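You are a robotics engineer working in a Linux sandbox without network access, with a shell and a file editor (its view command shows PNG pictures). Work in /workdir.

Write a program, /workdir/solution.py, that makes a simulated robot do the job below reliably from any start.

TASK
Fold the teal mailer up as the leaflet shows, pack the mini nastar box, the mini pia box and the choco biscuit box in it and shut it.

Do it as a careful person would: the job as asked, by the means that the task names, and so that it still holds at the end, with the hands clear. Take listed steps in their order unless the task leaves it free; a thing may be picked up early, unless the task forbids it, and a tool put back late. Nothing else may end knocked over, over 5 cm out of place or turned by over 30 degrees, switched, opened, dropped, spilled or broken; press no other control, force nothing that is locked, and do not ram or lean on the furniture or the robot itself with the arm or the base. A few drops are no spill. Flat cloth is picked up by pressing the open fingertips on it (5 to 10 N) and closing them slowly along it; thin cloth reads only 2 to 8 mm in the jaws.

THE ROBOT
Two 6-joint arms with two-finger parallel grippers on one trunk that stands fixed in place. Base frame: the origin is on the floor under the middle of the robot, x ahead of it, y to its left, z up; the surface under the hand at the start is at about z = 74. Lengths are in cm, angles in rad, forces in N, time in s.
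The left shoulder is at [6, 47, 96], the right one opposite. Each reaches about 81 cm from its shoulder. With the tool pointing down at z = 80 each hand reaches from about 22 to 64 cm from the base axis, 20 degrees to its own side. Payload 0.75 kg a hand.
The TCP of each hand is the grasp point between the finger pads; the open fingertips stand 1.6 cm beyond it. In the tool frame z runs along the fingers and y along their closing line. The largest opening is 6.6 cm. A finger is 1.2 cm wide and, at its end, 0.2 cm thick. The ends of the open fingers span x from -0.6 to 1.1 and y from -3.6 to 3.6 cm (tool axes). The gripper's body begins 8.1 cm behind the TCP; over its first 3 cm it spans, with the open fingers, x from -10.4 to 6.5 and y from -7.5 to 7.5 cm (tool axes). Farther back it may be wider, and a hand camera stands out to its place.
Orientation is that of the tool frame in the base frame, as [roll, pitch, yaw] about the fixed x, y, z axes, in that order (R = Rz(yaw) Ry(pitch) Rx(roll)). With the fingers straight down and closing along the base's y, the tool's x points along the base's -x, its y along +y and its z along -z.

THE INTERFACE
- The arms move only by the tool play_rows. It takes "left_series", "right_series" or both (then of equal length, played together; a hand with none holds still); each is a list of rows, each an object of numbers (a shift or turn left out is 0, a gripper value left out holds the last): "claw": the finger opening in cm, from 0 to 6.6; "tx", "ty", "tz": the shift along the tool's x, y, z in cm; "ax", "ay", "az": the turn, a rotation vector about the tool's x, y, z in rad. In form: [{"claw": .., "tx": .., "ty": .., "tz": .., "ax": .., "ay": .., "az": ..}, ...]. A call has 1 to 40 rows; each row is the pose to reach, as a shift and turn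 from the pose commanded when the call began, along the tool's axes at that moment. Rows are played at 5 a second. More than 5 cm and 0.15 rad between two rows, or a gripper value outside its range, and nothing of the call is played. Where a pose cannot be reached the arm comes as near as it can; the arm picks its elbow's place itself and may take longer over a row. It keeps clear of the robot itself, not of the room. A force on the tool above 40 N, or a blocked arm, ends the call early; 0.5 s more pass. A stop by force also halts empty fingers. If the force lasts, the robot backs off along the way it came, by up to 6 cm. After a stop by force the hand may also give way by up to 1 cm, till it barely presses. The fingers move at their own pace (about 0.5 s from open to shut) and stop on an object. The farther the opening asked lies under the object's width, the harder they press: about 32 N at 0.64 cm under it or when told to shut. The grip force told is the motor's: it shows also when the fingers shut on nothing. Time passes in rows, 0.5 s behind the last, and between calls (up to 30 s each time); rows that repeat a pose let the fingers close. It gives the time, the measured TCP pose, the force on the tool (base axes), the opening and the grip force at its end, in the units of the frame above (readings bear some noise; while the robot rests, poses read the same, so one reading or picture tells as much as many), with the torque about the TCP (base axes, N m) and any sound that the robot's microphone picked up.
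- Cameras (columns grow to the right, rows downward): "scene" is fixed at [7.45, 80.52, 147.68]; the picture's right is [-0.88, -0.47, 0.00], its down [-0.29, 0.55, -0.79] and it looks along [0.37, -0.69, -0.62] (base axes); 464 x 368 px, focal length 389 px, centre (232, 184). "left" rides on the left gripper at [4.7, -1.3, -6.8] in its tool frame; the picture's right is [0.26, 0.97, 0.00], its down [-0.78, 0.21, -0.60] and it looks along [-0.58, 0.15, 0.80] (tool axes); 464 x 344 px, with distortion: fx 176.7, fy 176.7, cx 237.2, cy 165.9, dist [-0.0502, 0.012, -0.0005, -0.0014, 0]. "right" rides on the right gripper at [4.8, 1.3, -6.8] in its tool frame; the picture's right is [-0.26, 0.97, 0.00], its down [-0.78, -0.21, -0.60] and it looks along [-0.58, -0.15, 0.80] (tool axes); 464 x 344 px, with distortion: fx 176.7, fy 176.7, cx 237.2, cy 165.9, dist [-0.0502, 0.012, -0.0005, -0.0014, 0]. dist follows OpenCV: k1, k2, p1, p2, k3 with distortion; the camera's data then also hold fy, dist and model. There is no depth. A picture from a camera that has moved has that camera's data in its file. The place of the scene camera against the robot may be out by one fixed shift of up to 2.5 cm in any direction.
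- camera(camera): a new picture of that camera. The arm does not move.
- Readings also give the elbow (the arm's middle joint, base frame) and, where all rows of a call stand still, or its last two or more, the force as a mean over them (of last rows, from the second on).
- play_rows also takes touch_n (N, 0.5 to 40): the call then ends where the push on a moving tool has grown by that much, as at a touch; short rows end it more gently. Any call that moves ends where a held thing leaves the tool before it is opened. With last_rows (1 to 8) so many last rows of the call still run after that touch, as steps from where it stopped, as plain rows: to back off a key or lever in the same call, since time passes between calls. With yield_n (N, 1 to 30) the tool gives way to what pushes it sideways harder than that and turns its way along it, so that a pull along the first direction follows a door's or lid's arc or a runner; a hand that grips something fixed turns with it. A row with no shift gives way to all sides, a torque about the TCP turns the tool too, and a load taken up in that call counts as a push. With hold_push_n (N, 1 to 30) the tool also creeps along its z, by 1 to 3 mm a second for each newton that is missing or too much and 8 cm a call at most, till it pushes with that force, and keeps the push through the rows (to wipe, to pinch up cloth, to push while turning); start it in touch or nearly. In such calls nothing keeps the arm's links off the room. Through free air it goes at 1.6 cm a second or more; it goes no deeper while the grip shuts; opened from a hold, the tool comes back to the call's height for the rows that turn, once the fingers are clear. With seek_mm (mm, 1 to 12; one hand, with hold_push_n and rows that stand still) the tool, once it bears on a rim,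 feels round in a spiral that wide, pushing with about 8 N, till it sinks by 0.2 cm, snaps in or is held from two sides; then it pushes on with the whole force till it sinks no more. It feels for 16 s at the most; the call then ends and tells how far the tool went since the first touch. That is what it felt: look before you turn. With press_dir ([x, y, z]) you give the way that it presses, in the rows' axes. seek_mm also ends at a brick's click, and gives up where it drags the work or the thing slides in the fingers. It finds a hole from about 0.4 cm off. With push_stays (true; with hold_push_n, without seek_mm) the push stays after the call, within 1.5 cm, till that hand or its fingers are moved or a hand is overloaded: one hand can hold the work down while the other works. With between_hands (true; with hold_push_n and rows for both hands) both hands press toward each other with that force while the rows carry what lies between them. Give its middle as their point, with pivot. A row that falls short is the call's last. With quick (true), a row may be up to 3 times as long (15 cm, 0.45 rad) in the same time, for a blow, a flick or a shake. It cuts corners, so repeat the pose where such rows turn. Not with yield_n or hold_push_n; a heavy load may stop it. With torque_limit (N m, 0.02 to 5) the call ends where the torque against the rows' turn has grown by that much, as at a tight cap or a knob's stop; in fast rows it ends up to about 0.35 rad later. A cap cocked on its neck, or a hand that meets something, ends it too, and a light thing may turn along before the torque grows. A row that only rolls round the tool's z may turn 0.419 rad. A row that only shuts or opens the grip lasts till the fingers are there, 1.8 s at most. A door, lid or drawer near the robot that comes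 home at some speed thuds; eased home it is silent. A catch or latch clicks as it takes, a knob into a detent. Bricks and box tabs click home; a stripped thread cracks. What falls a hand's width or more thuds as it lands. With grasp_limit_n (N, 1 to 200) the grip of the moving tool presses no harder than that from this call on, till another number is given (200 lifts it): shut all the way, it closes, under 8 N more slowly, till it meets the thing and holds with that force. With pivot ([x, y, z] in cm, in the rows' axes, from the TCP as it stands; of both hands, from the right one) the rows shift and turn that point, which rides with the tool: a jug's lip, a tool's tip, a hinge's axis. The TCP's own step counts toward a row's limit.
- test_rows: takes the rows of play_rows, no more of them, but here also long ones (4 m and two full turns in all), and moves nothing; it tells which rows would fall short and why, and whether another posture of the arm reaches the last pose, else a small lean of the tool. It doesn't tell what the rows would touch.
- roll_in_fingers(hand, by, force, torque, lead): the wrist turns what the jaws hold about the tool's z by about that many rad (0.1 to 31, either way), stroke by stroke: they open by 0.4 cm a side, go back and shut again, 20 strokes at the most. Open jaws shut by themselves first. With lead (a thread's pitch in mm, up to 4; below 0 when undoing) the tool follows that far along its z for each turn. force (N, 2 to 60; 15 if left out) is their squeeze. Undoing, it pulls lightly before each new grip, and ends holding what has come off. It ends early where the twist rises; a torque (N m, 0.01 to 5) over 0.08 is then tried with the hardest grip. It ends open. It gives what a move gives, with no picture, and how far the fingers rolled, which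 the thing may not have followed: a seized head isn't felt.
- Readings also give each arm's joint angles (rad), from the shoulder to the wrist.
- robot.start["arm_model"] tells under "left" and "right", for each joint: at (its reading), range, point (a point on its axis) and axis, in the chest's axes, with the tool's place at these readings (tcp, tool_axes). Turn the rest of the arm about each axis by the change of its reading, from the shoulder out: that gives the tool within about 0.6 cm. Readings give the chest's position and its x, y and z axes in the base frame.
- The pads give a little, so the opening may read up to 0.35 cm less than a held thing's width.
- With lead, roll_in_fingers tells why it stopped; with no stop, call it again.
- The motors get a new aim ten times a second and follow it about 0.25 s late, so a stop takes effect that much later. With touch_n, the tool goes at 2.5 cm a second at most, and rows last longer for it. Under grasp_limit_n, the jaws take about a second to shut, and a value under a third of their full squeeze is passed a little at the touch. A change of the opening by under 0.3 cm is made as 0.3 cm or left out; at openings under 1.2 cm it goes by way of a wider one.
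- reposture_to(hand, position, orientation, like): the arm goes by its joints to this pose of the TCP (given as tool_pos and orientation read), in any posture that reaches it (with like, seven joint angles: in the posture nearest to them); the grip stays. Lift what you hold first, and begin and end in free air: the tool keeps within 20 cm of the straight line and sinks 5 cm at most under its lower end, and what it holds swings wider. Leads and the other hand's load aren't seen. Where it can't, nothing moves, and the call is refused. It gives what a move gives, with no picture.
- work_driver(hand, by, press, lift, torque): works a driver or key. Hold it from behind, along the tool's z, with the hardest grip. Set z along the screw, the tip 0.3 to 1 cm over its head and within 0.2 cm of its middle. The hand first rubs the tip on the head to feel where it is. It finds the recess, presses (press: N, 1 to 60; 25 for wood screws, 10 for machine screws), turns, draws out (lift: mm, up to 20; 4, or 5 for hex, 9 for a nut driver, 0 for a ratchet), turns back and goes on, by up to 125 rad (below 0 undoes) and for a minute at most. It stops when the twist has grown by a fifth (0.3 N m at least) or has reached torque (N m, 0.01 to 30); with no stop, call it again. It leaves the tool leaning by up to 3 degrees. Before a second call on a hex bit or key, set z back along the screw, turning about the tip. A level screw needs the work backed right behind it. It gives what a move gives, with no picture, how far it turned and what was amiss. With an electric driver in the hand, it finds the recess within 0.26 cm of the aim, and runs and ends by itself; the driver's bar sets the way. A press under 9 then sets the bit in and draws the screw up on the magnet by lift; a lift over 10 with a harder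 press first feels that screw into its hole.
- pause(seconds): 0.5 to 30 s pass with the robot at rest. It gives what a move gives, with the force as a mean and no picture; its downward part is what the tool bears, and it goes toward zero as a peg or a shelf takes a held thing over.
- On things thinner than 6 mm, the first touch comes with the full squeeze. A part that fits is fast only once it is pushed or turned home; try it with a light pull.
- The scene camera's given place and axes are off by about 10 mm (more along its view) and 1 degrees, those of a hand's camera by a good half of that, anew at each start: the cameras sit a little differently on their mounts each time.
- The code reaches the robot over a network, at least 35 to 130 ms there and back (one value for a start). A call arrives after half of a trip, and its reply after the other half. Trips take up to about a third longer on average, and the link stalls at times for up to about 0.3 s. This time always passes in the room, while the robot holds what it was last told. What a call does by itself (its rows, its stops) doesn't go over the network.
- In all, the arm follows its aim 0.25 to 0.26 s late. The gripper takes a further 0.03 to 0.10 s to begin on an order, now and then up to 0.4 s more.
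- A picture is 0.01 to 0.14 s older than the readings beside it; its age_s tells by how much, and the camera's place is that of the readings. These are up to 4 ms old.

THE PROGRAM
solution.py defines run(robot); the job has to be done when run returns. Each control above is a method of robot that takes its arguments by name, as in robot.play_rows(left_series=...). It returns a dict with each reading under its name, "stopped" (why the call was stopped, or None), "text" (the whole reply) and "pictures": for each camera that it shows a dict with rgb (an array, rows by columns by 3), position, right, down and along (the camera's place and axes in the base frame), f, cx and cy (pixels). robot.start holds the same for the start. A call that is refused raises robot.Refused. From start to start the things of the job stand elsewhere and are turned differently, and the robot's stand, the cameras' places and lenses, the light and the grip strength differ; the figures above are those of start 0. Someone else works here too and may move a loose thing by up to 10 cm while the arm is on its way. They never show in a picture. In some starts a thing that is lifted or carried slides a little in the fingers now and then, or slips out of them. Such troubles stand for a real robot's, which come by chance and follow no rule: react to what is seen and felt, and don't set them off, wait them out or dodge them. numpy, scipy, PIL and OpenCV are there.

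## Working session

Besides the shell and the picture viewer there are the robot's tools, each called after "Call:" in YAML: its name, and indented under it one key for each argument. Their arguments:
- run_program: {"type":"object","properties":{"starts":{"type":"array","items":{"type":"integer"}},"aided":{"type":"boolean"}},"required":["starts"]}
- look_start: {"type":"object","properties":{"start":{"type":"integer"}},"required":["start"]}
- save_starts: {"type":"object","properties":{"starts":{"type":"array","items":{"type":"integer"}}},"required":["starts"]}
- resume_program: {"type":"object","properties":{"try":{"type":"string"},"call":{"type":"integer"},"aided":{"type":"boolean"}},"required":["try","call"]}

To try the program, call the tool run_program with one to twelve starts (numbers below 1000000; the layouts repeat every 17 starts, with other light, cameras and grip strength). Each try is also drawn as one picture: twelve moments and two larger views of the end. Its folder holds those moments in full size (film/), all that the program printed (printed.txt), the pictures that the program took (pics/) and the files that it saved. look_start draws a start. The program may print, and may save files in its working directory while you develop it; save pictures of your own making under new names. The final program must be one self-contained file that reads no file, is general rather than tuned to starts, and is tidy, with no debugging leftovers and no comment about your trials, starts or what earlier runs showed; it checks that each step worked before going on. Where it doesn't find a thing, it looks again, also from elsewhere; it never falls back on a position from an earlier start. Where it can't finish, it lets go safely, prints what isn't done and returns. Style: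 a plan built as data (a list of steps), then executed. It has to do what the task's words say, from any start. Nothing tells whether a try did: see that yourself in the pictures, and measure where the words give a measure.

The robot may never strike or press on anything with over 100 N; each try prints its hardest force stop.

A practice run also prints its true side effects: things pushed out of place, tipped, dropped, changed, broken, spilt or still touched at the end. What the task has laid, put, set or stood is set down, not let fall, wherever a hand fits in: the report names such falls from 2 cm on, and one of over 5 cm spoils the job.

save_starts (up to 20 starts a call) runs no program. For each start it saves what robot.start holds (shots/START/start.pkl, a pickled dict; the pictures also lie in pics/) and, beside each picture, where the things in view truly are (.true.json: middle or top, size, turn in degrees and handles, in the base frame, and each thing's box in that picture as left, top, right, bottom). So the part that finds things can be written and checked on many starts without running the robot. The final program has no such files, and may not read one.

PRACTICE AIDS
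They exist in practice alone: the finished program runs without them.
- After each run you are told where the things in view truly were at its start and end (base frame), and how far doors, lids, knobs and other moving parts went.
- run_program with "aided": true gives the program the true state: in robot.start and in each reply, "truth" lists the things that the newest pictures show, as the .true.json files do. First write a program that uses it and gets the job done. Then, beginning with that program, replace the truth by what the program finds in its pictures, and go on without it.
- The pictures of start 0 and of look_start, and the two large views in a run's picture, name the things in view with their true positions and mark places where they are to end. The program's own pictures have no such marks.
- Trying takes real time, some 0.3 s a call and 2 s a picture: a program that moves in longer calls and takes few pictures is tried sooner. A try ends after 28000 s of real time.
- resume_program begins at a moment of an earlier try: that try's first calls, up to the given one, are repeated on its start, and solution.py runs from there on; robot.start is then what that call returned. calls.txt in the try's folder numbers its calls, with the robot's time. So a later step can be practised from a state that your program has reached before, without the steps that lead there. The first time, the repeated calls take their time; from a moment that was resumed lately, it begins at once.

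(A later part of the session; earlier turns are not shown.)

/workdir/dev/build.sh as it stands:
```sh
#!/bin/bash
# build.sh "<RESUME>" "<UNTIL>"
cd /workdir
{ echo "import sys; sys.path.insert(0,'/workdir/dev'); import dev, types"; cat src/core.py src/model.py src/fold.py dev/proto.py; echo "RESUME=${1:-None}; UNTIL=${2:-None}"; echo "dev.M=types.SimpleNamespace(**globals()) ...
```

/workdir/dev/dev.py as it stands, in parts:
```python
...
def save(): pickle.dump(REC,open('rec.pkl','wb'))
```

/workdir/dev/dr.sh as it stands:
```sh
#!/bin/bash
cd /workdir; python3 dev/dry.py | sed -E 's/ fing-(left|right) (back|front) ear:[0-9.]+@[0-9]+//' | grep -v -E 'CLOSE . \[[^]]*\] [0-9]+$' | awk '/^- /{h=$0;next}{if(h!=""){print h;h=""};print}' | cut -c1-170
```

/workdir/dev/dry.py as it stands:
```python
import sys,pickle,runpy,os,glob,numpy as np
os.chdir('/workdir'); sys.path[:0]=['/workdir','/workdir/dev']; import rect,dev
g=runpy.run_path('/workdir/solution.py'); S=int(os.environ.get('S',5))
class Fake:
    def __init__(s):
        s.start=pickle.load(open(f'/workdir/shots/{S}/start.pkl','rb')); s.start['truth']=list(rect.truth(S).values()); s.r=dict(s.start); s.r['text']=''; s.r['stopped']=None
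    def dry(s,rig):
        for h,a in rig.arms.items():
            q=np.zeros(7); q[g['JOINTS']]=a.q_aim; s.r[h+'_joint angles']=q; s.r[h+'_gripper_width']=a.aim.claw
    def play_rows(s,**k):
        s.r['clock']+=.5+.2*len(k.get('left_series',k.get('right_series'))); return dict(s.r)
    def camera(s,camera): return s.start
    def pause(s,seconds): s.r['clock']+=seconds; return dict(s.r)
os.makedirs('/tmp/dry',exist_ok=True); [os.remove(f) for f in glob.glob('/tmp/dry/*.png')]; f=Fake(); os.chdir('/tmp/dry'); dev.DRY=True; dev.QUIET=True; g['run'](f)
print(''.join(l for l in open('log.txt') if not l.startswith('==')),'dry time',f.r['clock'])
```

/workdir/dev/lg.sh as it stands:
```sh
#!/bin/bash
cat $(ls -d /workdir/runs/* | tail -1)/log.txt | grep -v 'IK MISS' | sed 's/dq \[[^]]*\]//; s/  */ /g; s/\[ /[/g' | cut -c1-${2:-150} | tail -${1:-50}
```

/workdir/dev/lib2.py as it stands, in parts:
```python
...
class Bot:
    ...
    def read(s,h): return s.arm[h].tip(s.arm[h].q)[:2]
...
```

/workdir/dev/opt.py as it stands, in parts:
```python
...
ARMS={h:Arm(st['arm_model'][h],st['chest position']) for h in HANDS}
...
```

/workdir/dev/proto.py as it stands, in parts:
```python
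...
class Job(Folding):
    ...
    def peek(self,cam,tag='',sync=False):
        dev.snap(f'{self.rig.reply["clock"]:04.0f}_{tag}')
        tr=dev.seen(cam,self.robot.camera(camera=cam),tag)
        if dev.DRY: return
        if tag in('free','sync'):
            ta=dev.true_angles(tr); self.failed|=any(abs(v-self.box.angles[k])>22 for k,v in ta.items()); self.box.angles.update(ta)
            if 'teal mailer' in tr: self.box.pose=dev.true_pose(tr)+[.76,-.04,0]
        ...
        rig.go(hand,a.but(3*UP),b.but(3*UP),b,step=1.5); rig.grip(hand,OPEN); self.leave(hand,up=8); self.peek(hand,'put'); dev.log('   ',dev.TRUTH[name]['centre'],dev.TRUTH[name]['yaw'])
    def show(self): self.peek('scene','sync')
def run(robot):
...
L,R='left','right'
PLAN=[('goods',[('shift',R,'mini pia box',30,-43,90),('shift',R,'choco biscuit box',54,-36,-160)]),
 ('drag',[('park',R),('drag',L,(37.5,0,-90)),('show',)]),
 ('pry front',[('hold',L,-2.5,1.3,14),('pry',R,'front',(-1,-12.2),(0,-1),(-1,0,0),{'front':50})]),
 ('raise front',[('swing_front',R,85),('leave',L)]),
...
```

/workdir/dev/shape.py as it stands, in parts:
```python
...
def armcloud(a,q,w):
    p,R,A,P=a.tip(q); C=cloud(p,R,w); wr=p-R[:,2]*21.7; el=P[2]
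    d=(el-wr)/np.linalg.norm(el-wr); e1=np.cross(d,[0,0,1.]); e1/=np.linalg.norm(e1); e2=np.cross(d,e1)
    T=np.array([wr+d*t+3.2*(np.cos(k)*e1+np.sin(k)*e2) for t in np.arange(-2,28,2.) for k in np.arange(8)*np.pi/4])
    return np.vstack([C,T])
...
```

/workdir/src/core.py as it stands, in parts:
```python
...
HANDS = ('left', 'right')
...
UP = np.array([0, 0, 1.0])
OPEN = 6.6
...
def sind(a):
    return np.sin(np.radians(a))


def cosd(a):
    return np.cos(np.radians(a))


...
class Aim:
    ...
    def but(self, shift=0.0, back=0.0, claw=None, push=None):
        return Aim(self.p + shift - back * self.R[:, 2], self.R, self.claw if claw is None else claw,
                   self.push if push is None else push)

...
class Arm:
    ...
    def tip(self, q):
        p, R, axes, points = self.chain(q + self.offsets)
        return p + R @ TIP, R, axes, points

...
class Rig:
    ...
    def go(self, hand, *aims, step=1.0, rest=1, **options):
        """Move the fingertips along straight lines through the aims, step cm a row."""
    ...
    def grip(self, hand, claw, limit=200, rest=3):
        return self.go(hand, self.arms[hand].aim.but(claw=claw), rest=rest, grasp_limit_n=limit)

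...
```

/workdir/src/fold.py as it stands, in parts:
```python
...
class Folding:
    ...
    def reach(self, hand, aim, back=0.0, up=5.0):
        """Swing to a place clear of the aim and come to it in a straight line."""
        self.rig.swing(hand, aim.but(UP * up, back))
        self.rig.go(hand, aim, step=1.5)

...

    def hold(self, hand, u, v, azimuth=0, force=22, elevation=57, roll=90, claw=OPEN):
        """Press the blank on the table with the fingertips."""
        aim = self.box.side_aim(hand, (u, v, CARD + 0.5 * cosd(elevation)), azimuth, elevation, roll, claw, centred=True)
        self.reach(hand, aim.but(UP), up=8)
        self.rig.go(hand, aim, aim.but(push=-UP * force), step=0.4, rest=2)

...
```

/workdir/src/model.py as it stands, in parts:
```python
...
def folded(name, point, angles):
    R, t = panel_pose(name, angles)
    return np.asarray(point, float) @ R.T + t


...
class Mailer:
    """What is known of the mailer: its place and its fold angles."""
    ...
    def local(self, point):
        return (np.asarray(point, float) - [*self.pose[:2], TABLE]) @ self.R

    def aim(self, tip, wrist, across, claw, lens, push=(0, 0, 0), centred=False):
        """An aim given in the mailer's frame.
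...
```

View /workdir/leaf.png

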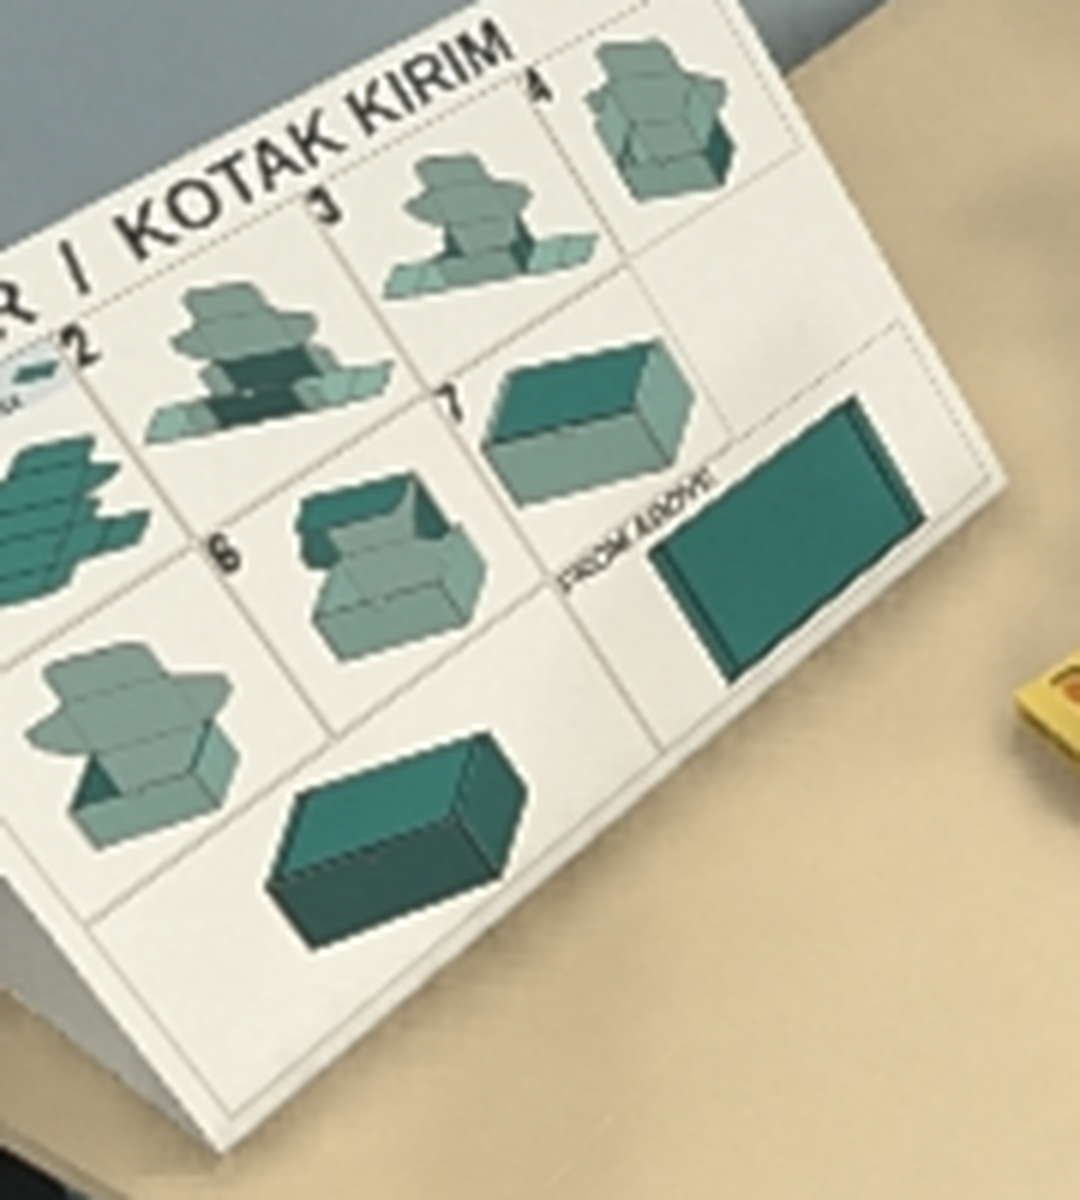

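View /workdir/start0/pics/000_scene.png

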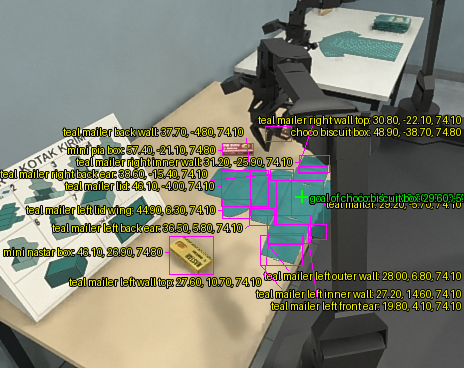

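```bash
cd /workdir && sed -i "s/('hold',L,-2.5,1.3,14),('pry',R,'front',(-1,-12.2)/('hold',L,-2.8,1.8,14),('pry',R,'front',(0,-12.2)/" dev/proto.py && dev/build.sh None "'crease back'" && dev/dr.sh; head -45 runs/021_start5/log.txt | cut -c1-140
```

```text
- shift right mini pia box 30 -43 90
   grip 0.0
    [34.4, -26.7, 74.8] 109.0
- shift right choco biscuit box 54 -36 -160
   grip 0.0
   CLOSE r [44.  12.   0.7] 23 j5:0.7@22
   CLOSE r [44.  12.   0.7] 4 j5:0.7@0
   CLOSE r [44.  12.   8.7] 5 j5:0.7@0
    [61.8, -10.9, 74.8] -160.0
- pry right front (0, -12.2) (0, -1) (-1, 0, 0) {'front': 50}
   CLOSE r [ 0.  -6.4  6.2] 2 hands:0.6@0
- swing_back right 148
   CLOSE r [ 8.3 -0.5  2.4] 9 other-left wing:0.6@2
   CLOSE r [7.6 4.9 6.1] 15 other-left wing:0.6@4
- show
 dry time 224.60000000000002
== goods at 0.0
- shift right mini pia box 30 -43 90
5 r [32.0 -5.3 8.2] e -0.14 0.06 0.03 F -4 6 -3 w 6.61 
6 r [32.0 -5.3 3.2] e -0.20 0.12 -0.02 F -1 1 3 w 6.61 
7 r [32.2 -5.4 3.2] e -0.25 -0.06 -0.21 F -3 5 -1 w 6.61 
8 r [32.3 -5.3 3.4] e -0.18 -0.24 -0.16 F -0 -2 -5 w 6.61 
9 r [32.2 -5.1 3.4] e -0.16 0.09 0.05 F 2 -5 0 w 6.61 
  see r good  [ 34.9   5.8 -82. ] 
11 r [32.2 -5.1 0.9] e -0.13 -0.00 -0.05 F -1 2 3 w 6.61 
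14 r [32.2 -5.1 0.9] e -0.05 -0.03 -0.16 F -0 0 3 w 4.93 
   grip 4.93
18 r [47.4 -12.8 0.9] e -0.46 -0.04 -0.12 F 1 1 4 w 4.93 
20 r [47.4 -12.8 0.9] e -0.46 -0.14 -0.17 F 0 0 2 w 6.61 
22 r [47.4 -12.8 8.9] e -0.41 0.14 0.02 F -1 1 -4 w 6.61 
  see r put  [ 34.9   5.8 -81.9] 
    [28.9, -42.5, 74.8] 90.0
- shift right choco biscuit box 54 -36 -160
26 r [20.5 24.1 8.2] e -0.15 -0.46 -0.45 F 7 -14 0 w 6.61 
27 r [20.5 24.1 3.2] e -0.26 -0.09 -0.38 F -1 2 2 w 6.61 
28 r [20.7 24.2 3.5] e 0.03 -0.39 -0.96 F -4 5 -3 w 6.61 
29 r [20.5 24.5 4.0] e 0.03 -0.13 -0.61 F 7 -15 2 w 6.61 
30 r [20.4 24.3 3.9] e -0.04 -0.20 -0.82 F -4 11 -0 w 6.61 
  see r good  [ 34.9   5.8 -82. ] 
32 r [20.4 24.3 1.4] e -0.08 -0.27 -0.78 F 6 -12 4 w 6.61 
36 r [20.4 24.3 1.4] e -0.00 -0.20 -0.90 F 4 -7 2 w 4.66 
   grip 4.66
41 r [44.0 12.0 1.4] e -0.15 -0.18 -0.46 F -0 -1 3 w 4.66 
42 r [44.0 12.0 1.4] e -0.15 -0.10 -0.42 F -0 1 3 w 6.57 
44 r [44.0 12.0 9.4] e -0.19 -0.23 -0.59 F 1 -2 -5 w 6.57 
  see r put  [ 34.9   5.8 -81.9] 
    [53.1, -35.9, 74.8] -160.0
== drag at 44.1
- park right
47 r [22.0 -3.0 16.0] e -0.16 -0.10 0.06 F -2 8 -2 w 6.57 
- drag left (37.5, 0, -90)
51 l [-3.0 3.0 9.3] e 0.00 0.09 -0.17 F -7 -4 1 w 6.61 
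53 l [-3.0 3.0 1.3] e 0.04 0.06 -0.15 F 2 1 3 w 6.61 
56 l [-3.0 3.0 0.3] e -0.01 0.03 0.03 F 3 3 17 w 6.59 
59 l [3.6 4.5 0.3] e -0.02 0.24 0.04 F -14 -5 15 w 6.61 
61 l [-2.9 3.1 5.3] e -0.18 0.12 -0.84 F -1 1 -3 w 6.61 
  see l sync  [ 36.9   0.2 -88.1] 
- show
  see s sync  [ 36.9   0.2 -88.1] 
== pry front at 60.9
- hold left -5 1.3 12
```

```bash
cd /workdir && dev/build.sh "('021_start5','pry front')" "'crease back'" && echo ok
```

```text
ok
```

Call:
resume_program:
  try: "021_start5"
  call: 32
  aided: true

```text
start 5: the program ran to its end; ended at 100 s after 14 calls; force stops 0; side effects: post box is still touched; post box back is still touched; picture: runs/022_start5/film.png
truly, at the start (base frame, cm): teal mailer middle [34.9, 5.8, 74.1], turned -82.0 degrees; mini nastar box middle [22.4, 25.3, 74.8], turned 104.0 degrees; teal mailer inside top [35.2, 5.9, 74.3], turned -82.0 degrees; mini pia box middle [34.4, -26.7, 74.8], turned 109.0 degrees; choco biscuit box middle [61.8, -10.9, 74.8], turned -160.0 degrees; teal mailer left back ear middle [41.6, 17.5, 74.1], turned to 0.0 degrees (shut 90.0, open 0.0); teal mailer left outer wall middle [33.1, 18.2, 74.1], turned to -0.0 degrees (shut 90.0, open 0.0); teal mailer left wall top middle [32.5, 22.1, 74.1], turned to 0.0 degrees (shut 90.0, open 0.0); teal mailer back wall middle [43.3, 7.0, 74.1], turned to -0.0 degrees (shut 90.0, open 0.0); teal mailer left inner wall middle [32.0, 26.0, 74.1], turned to 0.0 degrees (shut 90.0, open 0.0); teal mailer left lid wing middle [50.0, 18.4, 74.1], turned to 0.0 degrees (shut 90.0, open 0.0); teal mailer left front ear middle [25.0, 15.1, 74.1], turned to -0.0 degrees (shut 90.0, open 0.0); teal mailer right wall top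 middle [37.2, -10.5, 74.1], turned to 0.0 degrees (shut 90.0, open 0.0); teal mailer right inner wall middle [37.8, -14.4, 74.1], turned to 0.0 degrees (shut 90.0, open 0.0); teal mailer right outer wall middle [36.6, -6.6, 74.1], turned to -0.0 degrees (shut 90.0, open 0.0); teal mailer right front ear middle [28.1, -5.9, 74.1], turned to -0.0 degrees (shut 90.0, open 0.0)
truly, at the end (base frame, cm): teal mailer middle [38.2, 0.3, 74.1], turned -85.0 degrees; mini nastar box middle [22.4, 25.3, 74.8], turned 104.0 degrees; teal mailer inside top [38.6, 0.4, 74.3], turned -85.0 degrees; mini pia box middle [28.9, -42.5, 74.8], turned 90.0 degrees; choco biscuit box middle [53.1, -35.9, 74.8], turned -160.0 degrees; teal mailer back wall middle [46.8, 1.1, 74.1], turned to -0.0 degrees (shut 90.0, open 0.0); teal mailer left outer wall middle [37.1, 12.8, 74.2], turned to 0.1 degrees (shut 90.0, open 0.0); teal mailer left back ear middle [45.6, 11.7, 74.2], turned to 0.1 degrees (shut 90.0, open 0.0); teal mailer front wall middle [29.8, -0.5, 74.2], turned to 0.8 degrees (shut 90.0, open 0.0); teal mailer left front ear middle [28.9, 10.1, 74.2], turned to 0.0 degrees (shut 90.0, open 0.0); teal mailer left wall top middle [36.7, 16.7, 74.2], turned to 0.0 degrees (shut 90.0, open 0.0); teal mailer right front ear middle [30.9, -11.1, 74.2], turned to 0.0 degrees (shut 90.0, open 0.0); teal mailer lid middle [55.1, 1.9, 74.1], turned to -0.0 degrees (shut 90.0, open 0.0); teal mailer left lid wing middle [54.0, 12.2, 74.2], turned to 0.0 degrees (shut 90.0, open 0.0); teal mailer left inner wall middle [36.3, 20.6, 74.2], turned to 0.0 degrees (shut 90.0, open 0.0); teal mailer right back ear middle [47.6, -9.5, 74.2], turned to 0.1 degrees (shut 90.0, open 0.0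)
truly, parts that move: teal mailer left back ear turns from 90 (shut) to 0 (open) degrees: 0 at the start, 0 to 0.1 on the way, 0.1 at the end; teal mailer left outer wall turns from 90 (shut) to 0 (open) degrees: -0 at the start, -0 to 0.1 on the way, 0.1 at the end; teal mailer left wall top turns from 90 (shut) to 0 (open) degrees: 0 at the start, 0 to 0 on the way, 0 at the end; teal mailer back wall turns from 90 (shut) to 0 (open) degrees: -0 at the start, -0 to -0 on the way, -0 at the end; teal mailer left inner wall turns from 90 (shut) to 0 (open) degrees: 0 at the start, 0 to 0 on the way, 0 at the end; teal mailer left lid wing turns from 90 (shut) to 0 (open) degrees: 0 at the start, 0 to 0 on the way, 0 at the end; teal mailer left front ear turns from 90 (shut) to 0 (open) degrees: -0 at the start, -0 to -0 on the way, 0 at the end; teal mailer right wall top turns from 90 (shut) to 0 (open) degrees: 0 at the start, 0 to 0 on the way, 0 at the end
```

```bash
cd /workdir && dev/lg.sh 40; ls runs/022_start5/pics runs/022_start5/film
```

```text
== pry front at 61.1
- hold left -2.8 1.8 14
63 l [-2.8 1.8 9.6] e -0.23 0.12 -0.50 F 8 8 -2 w 6.61 
65 l [-2.8 1.8 1.6] e -0.22 0.08 -0.22 F -5 -5 4 w 6.61 
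68 l [-2.8 1.8 0.6] e 0.00 0.33 0.15 F -5 -3 27 w 6.61 
- pry right front (0, -12.2) (0, -1) (-1, 0, 0) {'front': 50}
77 r [-0.0 -9.9 6.7] e 0.09 -0.00 -0.26 F 10 -4 2 w 6.57 
78 r [-0.0 -9.9 1.7] e -0.09 0.05 -0.12 F -1 -0 2 w 6.57 
81 r [-0.0 -8.8 0.6] e 0.28 1.09 -0.03 F 6 -8 1 w 6.61 
87 r [-0.0 -8.8 0.6] e 0.39 0.33 -0.28 F 5 -10 2 w 2.74 
92 r [-0.0 -6.4 6.2] e 1.12 1.71 -0.73 F 1 -1 -4 w 0.0 
 see r pried [38.2 0.3 -84.6] 
97 r [-0.0 -6.4 6.2] e 1.11 1.76 -0.62 F 0 -0 -4 w 6.57 
99 r [-0.0 -8.9 7.2] e 0.05 0.14 -0.52 F -11 5 -3 w 6.57 
100 r [-0.0 -8.9 10.2] e 0.18 0.05 -0.60 F 1 0 -5 w 6.57 
 see r free [38.2 0.3 -84.7] 
== end at 100.0
runs/022_start5/film:
00_0s.png
01_6s.png
02_19s.png
03_26s.png
04_32s.png
05_47s.png
06_53s.png
07_61s.png
08_68s.png
09_77s.png
10_96s.png
11_100s.png

runs/022_start5/pics:
042_scene.json
042_scene.png
056_right.json
056_right.png
060_right.json
060_right.png
```

```bash
cd /workdir && cat dev/mont.py; python3 -c "
from PIL import Image
import glob
fs=['runs/022_start5/film/08_68s.png','runs/022_start5/film/09_77s.png','runs/022_start5/film/10_96s.png','runs/022_start5/pics/056_right.png']
ims=[Image.open(f).convert('RGB') for f in fs]; print([i.size for i in ims])
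ims=[i.resize((560,int(560*i.size[1]/i.size[0]))) for i in ims]
H=max(i.size[1] for i in ims); m=Image.new('RGB',(1120,2*H))
for k,i in enumerate(ims): m.paste(i,(560*(k%2),H*(k//2)))
m.save('m.png')"
```

```text
import sys
from PIL import Image
out=sys.argv[1]; cols=int(sys.argv[2]); sc=float(sys.argv[3]); fs=sys.argv[4:]
ims=[Image.open(f).convert('RGB') for f in fs]
ims=[i.resize((int(i.width*sc),int(i.height*sc)),Image.LANCZOS) for i in ims]
w=max(i.width for i in ims);h=max(i.height for i in ims)
W=Image.new('RGB',(w*cols,h*((len(ims)+cols-1)//cols)))
for k,i in enumerate(ims): W.paste(i,((k%cols)*w,(k//cols)*h))
W.save(out)
[(640, 400), (640, 400), (640, 400), (464, 344)]
```

View /workdir/m.png

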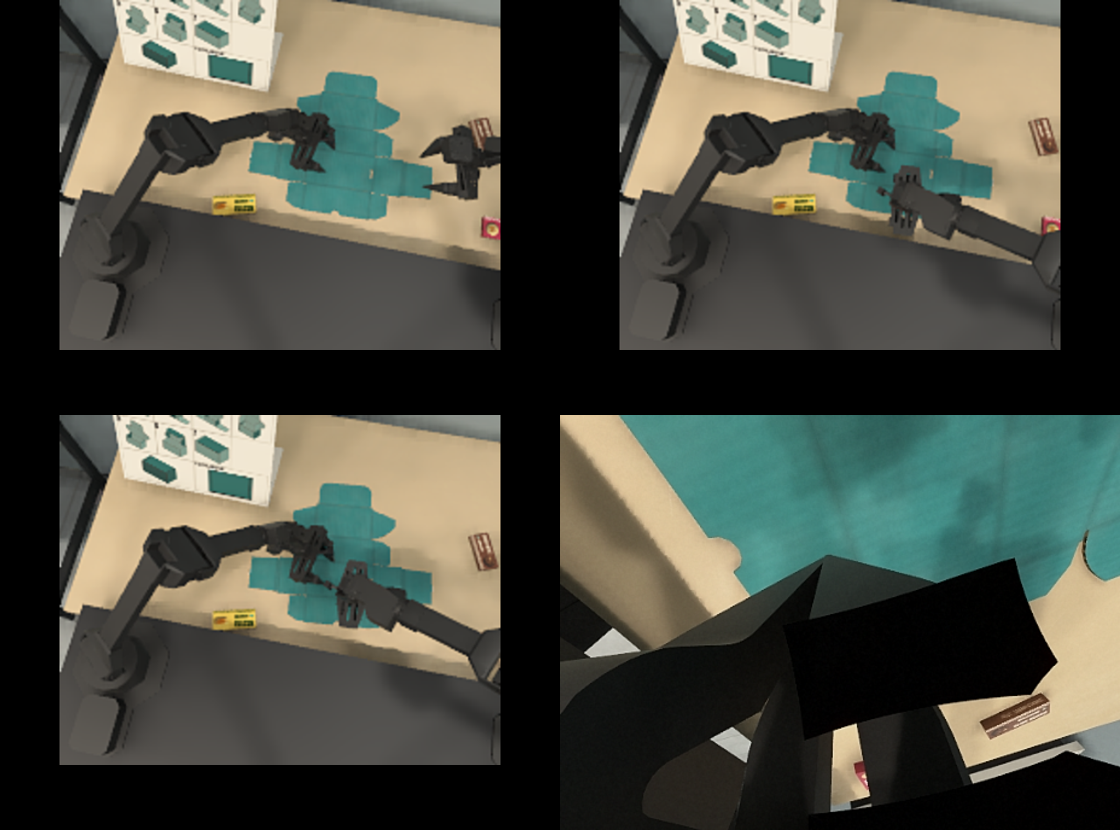

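```bash
cd /workdir && sed -n 45,56p runs/021_start5/log.txt | cut -c1-140; echo; grep -n -A12 -E '^- pry' runs/020_start5/log.txt | cut -c1-140 | head -70; python3 - <<'E'
import pickle,numpy as np,sys
sys.path.insert(0,'dev')
exec(open('dev/opt.py').read())
np.set_printoptions(precision=2,suppress=True)
CAL={'left':[-0.71,-0.42,0.41,1.94,-2.44,-1.59],'right':[0.23,0.34,-0.18,-0.53,-2.94,5.58]}
for h in HANDS: ARMS[h].offsets=np.radians(CAL[h])
b=Mailer(36.9+.76,.2,-88.1)
for r in pickle.load(open('runs/022_start5/rec.pkl','rb')):
    C={h:shape.armcloud(ARMS[h],r['q'][h],r['w'][h]) for h in HANDS}
    print(r['tag'],[b.local(ARMS[h].tip(r['q'][h])[0]) for h in HANDS],shape.gap(C['left'],C['right']))
E
```

```text
- hold left -5 1.3 12
63 l [-5.0 1.3 9.6] e -0.14 0.16 -0.35 F 6 7 -2 w 6.61 
65 l [-5.0 1.3 1.6] e -0.01 0.24 0.01 F -1 -3 2 w 6.61 
68 l [-5.0 1.3 0.6] e 0.03 0.21 0.11 F -5 -4 29 w 6.61 
- pry right front (4, -12.2) (0, -1) (-1, 0, 0) {'front': 50}
77 r [4.0 -9.9 6.7] e 0.13 0.08 -0.23 F 8 -4 2 w 6.57 
78 r [4.0 -9.9 1.7] e -0.09 0.06 -0.11 F -1 1 3 w 6.57 
81 r [4.0 -8.8 0.6] e 0.20 0.40 -0.08 F 6 -11 4 w 6.61 
88 r [4.0 -8.8 0.6] e 0.54 0.44 -0.26 F 6 -11 2 w 1.4 
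92 r [4.0 -6.4 6.2] e 0.95 1.48 -0.47 F 1 -1 -4 w 0.0 
  see r pried  [ 39.6   1.  -76.7] 
98 r [4.0 -6.4 6.2] e 0.79 1.64 -0.25 F -1 0 -4 w 6.59 

30:- pry right right back ear 12.86 8 (0, -1, 0) {'right back ear': 45}
31-47 r [10.6 8.0 6.7] e 0.00 -0.14 -0.26 F 8 -8 1 w 6.61 
32-49 r [10.6 8.0 1.7] e -0.12 -0.17 -0.10 F -1 2 3 w 6.61 
33-52 r [9.5 8.0 0.6] e 0.11 -0.01 -0.17 F 16 -8 3 w 6.61 
34-58 r [9.5 8.0 0.6] e 0.27 0.04 -0.30 F 15 -6 3 w 6.17 
35-61 r [8.4 8.0 3.7] e 0.45 0.18 0.22 F 9 -4 8 w 4.28 
36-  see r pried rbe=42 [ 36.8   0.  -86.1] 
37-66 r [9.4 8.0 4.0] e -0.13 0.01 -0.65 F -9 11 -4 w 6.61 
38-67 r [10.9 8.0 7.0] e -0.01 -0.07 -0.52 F -8 10 -3 w 6.61 
39-  see r free rbe=41 [ 36.8   0.  -86.1] 
40-- leave left
41-70 l [-6.0 8.0 5.6] e -0.12 -0.05 -0.60 F 3 5 -3 w 6.61 
42-== pry front at 70.1
--
47:- pry right right front ear 12.86 -8 (0, -1, 0) {'right front ear': 45}
48-79 r [10.6 -8.0 6.7] e -0.06 0.06 -0.13 F -6 6 -3 w 6.61 
49-81 r [10.6 -8.0 1.7] e -0.14 0.07 -0.07 F -1 2 3 w 6.61 
50-83 r [9.5 -8.0 0.6] e 0.17 0.04 -0.10 F 16 -5 3 w 6.61 
51-90 r [9.5 -8.0 0.6] e 0.23 0.03 -0.11 F 14 -2 4 w 6.48 
52-92 r [8.4 -8.0 3.7] e 0.08 0.10 0.47 F 11 -4 7 w 4.72 
53-  see r pried rbe=41 rfe=40 [ 36.9  -0.1 -86.1] 
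54-98 r [9.4 -8.0 4.0] e -0.03 0.12 -0.22 F -7 5 -3 w 6.55 
55-99 r [10.9 -8.0 7.0] e 0.08 0.07 -0.19 F -7 5 -2 w 6.55 
56-  see r free rbe=41 rfe=40 [ 36.9  -0.1 -86.1] 
57-- leave left
58-102 l [-6.1 -8.1 5.6] e 0.05 -0.15 -0.32 F 0 1 -4 w 6.61 
59-== raise front at 101.7
--
173:- pry right right inner 23.92 -2.6 (0, -1, 0) {'right top': 28, 'right inner': 30}
174-340 r [21.7 -2.6 6.7] e 0.10 -0.27 -0.17 F -1 3 -4 w 6.61 
175-342 r [21.7 -2.6 1.7] e -0.08 -0.11 0.12 F -0 -0 10 w 6.61 
176-345 r [20.6 -2.6 0.6] e 0.05 0.71 1.05 F 19 -11 29 w 6.61 
177-351 r [20.6 -2.6 0.6] e 0.10 0.75 1.05 F 18 -8 27 w 6.35 
178-356 r [17.3 -2.6 7.0] e -0.23 -0.42 -0.20 F 3 -1 -4 w 1.26 
179-  see r pried lbe=1 lfe=14 lo=2 rbe=2 rfe=93 ri=62 ro=4 rt=17 [ 37.1  -1.5 -89. ] tilt 2
180-361 r [18.3 -2.6 7.3] e 0.14 -0.13 -0.23 F -6 6 -3 w 6.59 
181-362 r [19.8 -2.6 10.3] e 0.24 -0.03 -0.37 F -5 6 -2 w 6.59 
182-  see r free lbe=1 lfe=14 rbe=2 rfe=93 ri=32 rt=5 [ 37.1  -1.5 -89. ] 
183-== raise right at 362.0
184-- raise_side right
185-365 r [27.0 -1.0 6.5] e -0.19 -0.27 -0.11 F -1 2 2 w 0.0 
pried [array([-3.13,  2.82,  0.77]), array([ 1.12, -4.69,  5.47])] 3.9371991557468653
free [array([-3.13,  2.82,  0.77]), array([ 0.18, -8.84,  9.6 ])] 5.685896544728042
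```

```bash
cd /workdir && python3 - <<'E'
import re
s=open('src/fold.py').read()
s=s.replace('''def hold(self, hand, u, v, azimuth=0, force=22, elevation=57, roll=90, claw=OPEN):
        """Press the blank on the table with the fingertips."""''','''def hold(self, hand, u, v, azimuth=0, force=22, elevation=57, roll=90, claw=OPEN, against=(0, 0)):
        """Press the blank on the table with the fingertips, leaning against the push that is to come."""''')
s=s.replace("self.rig.go(hand, aim, aim.but(push=-UP * force), step=0.4, rest=2)","self.rig.go(hand, aim, aim.but(push=-UP * force), aim.but(push=self.box.R @ [*against, -force]), step=0.4, rest=2)")
open('src/fold.py','w').write(s)
s=open('dev/proto.py').read()
s=s.replace("    def show(self)",'''    def trypry(self,hand,push,limit,down,el=81,u=2.2):
        box,rig=self.box,self.rig; edge=np.array([u,-12.2,.05]); outward=np.array([0,-1.,0]); lens=(-1,0,0)
        def at(tip,claw=OPEN,push=(0,0,0)): return box.aim(tip,outward*cosd(el)+UP*sind(el),-outward,OPEN,lens,push).but(claw=claw)
        if np.linalg.norm(rig.arms[hand].aim.p-at(edge).p)>8: self.reach(hand,at(edge+outward+1.15*UP))
        rig.go(hand,at(edge+outward+1.15*UP),at(edge+.7*outward,push=-down*UP),step=.5)
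        rig.go(hand,at(edge,push=-push*outward-down*UP),step=.3)
        c=0 if limit else OPEN
        if limit: rig.grip(hand,0,limit=limit,rest=1)
        path=[at(folded('front',edge,{'front':a}),c,-push*outward) for a in (0,3,6,10,15)]
        rig.go(hand,*path,step=.5); self.peek(hand,'pried')
        rig.grip(hand,OPEN,rest=1); rig.go(hand,at(edge+outward+2*UP)); self.peek(hand,'sync')
    def show(self)''')
s=s.replace("PLAN=[('goods'","PLAN=[('goods'").replace(" ('pry front',[('hold',L,-2.8,1.8,14),('pry',R,'front',(0,-12.2),(0,-1),(-1,0,0),{'front':50})]),",
 " ('pry front',[('hold',L,0.5,3.2,14,25,47,90,OPEN,(0,-5))]+[('trypry',R,*a) for a in [(4,0,2),(6,0,2),(3,4,2),(5,6,2),(4,0,2,70),(4,5,2,70),(4,0,2,89),(8,9,2)]]),")
open('dev/proto.py','w').write(s)
E
dev/build.sh "('021_start5','pry front')" "'pry front'" && dev/dr.sh
```

```text
- hold left 0.5 3.2 14 25 47 90 6.6 (0, -5)
   CLOSE l [0.5 3.2 0.6] 16 body-left outer:1.0@2
- trypry right 4 0 2 70
   CLOSE r [ 2.2 -9.8  1.2] 6 stand:-0.5@2 j6:0.4@4
   CLOSE r [ 2.2 -9.1  1.2] 4 stand:-0.4@0 j6:0.5@0
   CLOSE r [ 2.2 -8.9  3.1] 8 stand:-0.0@0 j6:0.5@0
   CLOSE r [ 2.2 -8.9  3.1] 2 stand:0.8@0 j6:0.7@0
   CLOSE r [  2.2 -10.1   3.2] 3 stand:-0.2@2 j6:0.5@2
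- trypry right 4 5 2 70
   CLOSE r [ 2.2 -9.8  1.2] 6 stand:-0.5@2 j6:0.4@4
   CLOSE r [ 2.2 -9.1  1.2] 4 stand:-0.4@0 j6:0.5@0
   CLOSE r [ 2.2 -9.1  1.2] 2 stand:-0.0@0 j6:0.5@0
   CLOSE r [ 2.2 -8.9  3.1] 8 stand:-0.0@0 j6:0.5@0
   CLOSE r [ 2.2 -8.9  3.1] 2 stand:0.8@0 j6:0.7@0
   CLOSE r [  2.2 -10.1   3.2] 3 stand:-0.2@2 j6:0.5@2
- trypry right 4 0 2 89
   CLOSE r [ 2.2 -9.6  0.1] 8 stand:0.4@0
- trypry right 8 9 2
 dry time 78.3
```

```bash
cd /workdir && sed -i 's/(4,0,2,70),(4,5,2,70)/(4,0,2,77),(4,5,2,77)/' dev/proto.py && dev/build.sh "('021_start5','pry front')" "'pry front'" && echo ok
```

```text
ok
```

Call:
resume_program:
  try: "021_start5"
  call: 32
  aided: true

```text
start 5: the program ran to its end; ended at 170 s after 65 calls; force stops 0; side effects: post box is still touched; post box back is still touched; picture: runs/023_start5/film.png
truly, at the start (base frame, cm): teal mailer middle [34.9, 5.8, 74.1], turned -82.0 degrees; mini nastar box middle [22.4, 25.3, 74.8], turned 104.0 degrees; teal mailer inside top [35.2, 5.9, 74.3], turned -82.0 degrees; mini pia box middle [34.4, -26.7, 74.8], turned 109.0 degrees; choco biscuit box middle [61.8, -10.9, 74.8], turned -160.0 degrees; teal mailer left back ear middle [41.6, 17.5, 74.1], turned to 0.0 degrees (shut 90.0, open 0.0); teal mailer left outer wall middle [33.1, 18.2, 74.1], turned to -0.0 degrees (shut 90.0, open 0.0); teal mailer left wall top middle [32.5, 22.1, 74.1], turned to 0.0 degrees (shut 90.0, open 0.0); teal mailer back wall middle [43.3, 7.0, 74.1], turned to -0.0 degrees (shut 90.0, open 0.0); teal mailer left inner wall middle [32.0, 26.0, 74.1], turned to 0.0 degrees (shut 90.0, open 0.0); teal mailer left lid wing middle [50.0, 18.4, 74.1], turned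 to 0.0 degrees (shut 90.0, open 0.0); teal mailer left front ear middle [25.0, 15.1, 74.1], turned to -0.0 degrees (shut 90.0, open 0.0); teal mailer right wall top middle [37.2, -10.5, 74.1], turned to 0.0 degrees (shut 90.0, open 0.0); teal mailer right inner wall middle [37.8, -14.4, 74.1], turned to 0.0 degrees (shut 90.0, open 0.0); teal mailer right outer wall middle [36.6, -6.6, 74.1], turned to -0.0 degrees (shut 90.0, open 0.0); teal mailer right front ear middle [28.1, -5.9, 74.1], turned to -0.0 degrees (shut 90.0, open 0.0)
truly, at the end (base frame, cm): teal mailer middle [37.0, 0.0, 74.1], turned -88.0 degrees; mini nastar box middle [22.4, 25.3, 74.8], turned 104.0 degrees; teal mailer inside top [37.4, 0.0, 74.3], turned -88.0 degrees; mini pia box middle [28.9, -42.5, 74.8], turned 90.0 degrees; choco biscuit box middle [53.1, -35.9, 74.8], turned -160.0 degrees; teal mailer front wall middle [28.5, -0.3, 74.2], turned to 0.0 degrees (shut 90.0, open 0.0); teal mailer back wall middle [45.6, 0.3, 74.1], turned to -0.0 degrees (shut 90.0, open 0.0); teal mailer right front ear middle [29.1, -11.0, 74.2], turned to 0.0 degrees (shut 90.0, open 0.0); teal mailer left back ear middle [45.0, 11.0, 74.2], turned to 0.0 degrees (shut 90.0, open 0.0); teal mailer left outer wall middle [36.6, 12.5, 74.1], turned to 0.0 degrees (shut 90.0, open 0.0); teal mailer right back ear middle [45.8, -10.3, 74.2], turned to 0.1 degrees (shut 90.0, open 0.0); teal mailer lid middle [54.0, 0.6, 74.1], turned to 0.0 degrees (shut 90.0, open 0.0); teal mailer right outer wall middle [37.5, -12.5, 74.1], turned to 0.0 degrees (shut 90.0, open 0.0); teal mailer left front ear middle [28.3, 10.3, 74.2], turned to 0.0 degrees (shut 90.0, open 0.0); teal mailer left wall top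 middle [36.4, 16.5, 74.2], turned to -0.0 degrees (shut 90.0, open 0.0); teal mailer left lid wing middle [53.5, 11.0, 74.2], turned to 0.0 degrees (shut 90.0, open 0.0)
truly, parts that move: teal mailer left back ear turns from 90 (shut) to 0 (open) degrees: 0 at the start, 0 to 0 on the way, 0 at the end; teal mailer left outer wall turns from 90 (shut) to 0 (open) degrees: -0 at the start, -0 to -0 on the way, 0 at the end; teal mailer left wall top turns from 90 (shut) to 0 (open) degrees: 0 at the start, 0 to 0 on the way, -0 at the end; teal mailer back wall turns from 90 (shut) to 0 (open) degrees: -0 at the start, -0 to -0 on the way, -0 at the end; teal mailer left inner wall turns from 90 (shut) to 0 (open) degrees: 0 at the start, 0 to 0 on the way, 0 at the end; teal mailer left lid wing turns from 90 (shut) to 0 (open) degrees: 0 at the start, 0 to 0 on the way, 0 at the end; teal mailer left front ear turns from 90 (shut) to 0 (open) degrees: -0 at the start, -0 to -0 on the way, 0 at the end; teal mailer right wall top turns from 90 (shut) to 0 (open) degrees: 0 at the start, 0 to 0 on the way, -0 at the end
```

```bash
cd /workdir && dev/lg.sh 90 | grep -v -E ' 3\.[0-9]\] e.* w 6.[56][0-9] $' 
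```

```text
== pry front at 61.1
- hold left 0.5 3.2 14 25 47 90 6.6 (0, -5)
63 l [0.5 3.2 9.6] e -0.17 0.14 -0.66 F 8 9 -3 w 6.61 
65 l [0.5 3.2 1.6] e -0.15 0.08 -0.22 F -6 -6 4 w 6.61 
69 l [0.5 3.2 0.6] e -0.01 0.30 0.25 F -5 2 30 w 6.61 
- trypry right 4 0 2
78 r [2.2 -9.9 6.7] e 0.05 -0.01 -0.16 F 9 -5 1 w 6.57 
79 r [2.2 -9.9 1.7] e -0.09 -0.09 -0.12 F -1 1 4 w 6.57 
81 r [2.2 -9.6 0.6] e 0.33 0.03 -0.12 F 11 -6 9 w 6.61 
82 r [2.2 -8.9 0.6] e 0.15 0.19 -0.09 F 7 -8 6 w 6.61 
84 r [2.2 -8.7 2.5] e 0.63 1.37 -0.27 F 0 -0 -6 w 6.57 
 see r pried [37.1 -0. -88. ] 
86 r [2.2 -8.7 2.5] e 0.63 1.37 -0.27 F 1 -1 -5 w 6.57 
87 r [2.2 -9.9 2.6] e -0.02 0.21 -0.44 F -10 5 -5 w 6.57 
 see r sync [37.1 -0. -87.9] 
- trypry right 6 0 2
89 r [2.2 -9.6 0.6] e 0.08 0.12 -0.06 F 8 -5 8 w 6.59 
90 r [2.2 -8.9 0.6] e 0.17 0.23 -0.09 F 8 -9 5 w 6.61 
92 r [2.2 -8.7 2.5] e 0.19 0.12 -0.65 F -1 -7 -7 w 6.61 
 see r pried front=11 [37.1 -0. -87.9] 
93 r [2.2 -8.7 2.5] e 0.19 0.12 -0.65 F -0 -7 -7 w 6.61 
95 r [2.2 -9.9 2.6] e 0.04 0.18 -0.17 F -9 4 -3 w 6.57 
 see r sync [37.1 -0. -87.9] 
- trypry right 3 4 2
96 r [2.2 -9.6 0.6] e 0.21 -0.03 -0.09 F 10 -6 8 w 6.61 
98 r [2.2 -8.9 0.6] e -0.02 -0.37 -0.11 F 11 -10 9 w 6.61 
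104 r [2.2 -8.9 0.6] e 0.03 -0.32 -0.20 F 5 -7 6 w 5.56 
106 r [2.2 -8.7 2.5] e 0.06 -0.58 -0.75 F 0 -6 -6 w 5.24 
 see r pried front=11 [37. -0. -87.9] 
109 r [2.2 -8.7 2.5] e 0.11 -0.57 -0.69 F 1 -0 0 w 6.55 
110 r [2.2 -9.9 2.6] e 0.10 0.20 -0.41 F -8 4 -5 w 6.55 
 see r sync [37. -0. -87.9] 
- trypry right 5 6 2
112 r [2.2 -9.6 0.6] e 0.09 0.01 -0.04 F 13 -7 8 w 6.59 
113 r [2.2 -8.9 0.6] e 0.14 0.24 -0.11 F 4 -7 5 w 6.61 
119 r [2.2 -8.9 0.6] e 0.12 0.11 -0.11 F 4 -8 5 w 6.32 
121 r [2.2 -8.7 2.5] e 0.11 -0.40 -0.73 F -3 -6 -6 w 5.45 
 see r pried front=11 [37. -0. -87.9] 
123 r [2.2 -8.7 2.5] e 0.24 -0.58 -0.76 F 3 -1 0 w 6.61 
 ["right hand out of reach, approached as far as the arm can: row 1 (row 1: the arm can't take that pose from this posture; short by "]
124 r [2.2 -9.9 2.6] e 0.47 -0.00 -0.49 F -4 3 -4 w 6.61 
 see r sync [37. -0. -87.9] 
- trypry right 4 0 2 77
126 r [2.2 -9.7 0.8] e 0.47 -0.05 -0.18 F 6 -4 5 w 6.61 
128 r [2.2 -9.0 0.8] e 0.35 0.19 -0.17 F 8 -8 4 w 6.61 
130 r [2.2 -8.8 2.7] e 0.81 1.33 -0.37 F -0 -1 -5 w 6.61 
 see r pried [37. -0. -88.] 
131 r [2.2 -8.8 2.7] e 0.81 1.33 -0.37 F 0 -1 -5 w 6.61 
132 r [2.2 -10.0 2.8] e 0.10 0.22 -0.22 F -9 5 -4 w 6.61 
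 see r sync [37. -0. -88.] 
- trypry right 4 5 2 77
134 r [2.2 -9.7 0.8] e 0.22 0.16 -0.19 F 4 -3 3 w 6.61 
136 r [2.2 -9.0 0.8] e 0.21 0.03 -0.11 F 8 -8 6 w 6.61 
141 r [2.2 -9.0 0.8] e 0.29 -0.21 -0.29 F 4 -8 5 w 5.53 
144 r [2.2 -8.8 2.7] e 0.28 -0.54 -0.96 F 1 -7 -7 w 5.2 
 see r pried front=10 [37. -0. -88.] 
146 r [2.2 -8.8 2.7] e 0.43 -0.56 -0.91 F 3 -1 0 w 6.61 
147 r [2.2 -10.0 2.8] e 0.29 0.24 -0.30 F -7 5 -4 w 6.61 
 see r sync [37. -0. -87.8] 
- trypry right 4 0 2 89
149 r [2.2 -9.6 0.1] e 0.19 -0.15 0.16 F 8 -5 8 w 6.57 
151 r [2.2 -8.9 0.1] e 0.13 0.09 0.12 F 7 -8 6 w 6.55 
153 r [2.2 -8.7 2.0] e 0.68 1.18 -0.41 F -0 -0 -5 w 6.61 
 see r pried [37. -0. -87.9] 
154 r [2.2 -8.7 2.0] e 0.68 1.18 -0.41 F 0 -0 -5 w 6.61 
155 r [2.2 -9.9 2.1] e 0.16 -0.12 -0.34 F -8 6 -4 w 6.61 
 see r sync [37. -0. -87.8] 
- trypry right 8 9 2
157 r [2.2 -9.6 0.6] e 0.27 -0.13 -0.13 F 10 -5 6 w 6.61 
158 r [2.2 -8.9 0.6] e 0.47 0.24 -0.20 F 10 -13 4 w 6.61 
164 r [2.2 -8.9 0.6] e 0.44 -0.28 -0.33 F 5 -12 5 w 5.63 
166 r [2.2 -8.7 2.5] e 0.45 -0.52 -1.11 F 0 -10 -5 w 5.35 
 see r pried front=9 [37. -0. -87.9] 
169 r [2.2 -8.7 2.5] e 0.65 -0.62 -1.08 F 3 -2 1 w 6.55 
 ["right hand out of reach, approached as far as the arm can: row 1 (row 1: the arm can't take that pose from this posture; short by "]
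170 r [2.2 -9.9 2.6] e 0.48 -0.06 -0.24 F -10 5 -5 w 6.55 
 see r sync [37. -0. -88.] 
== end at 170.0
```

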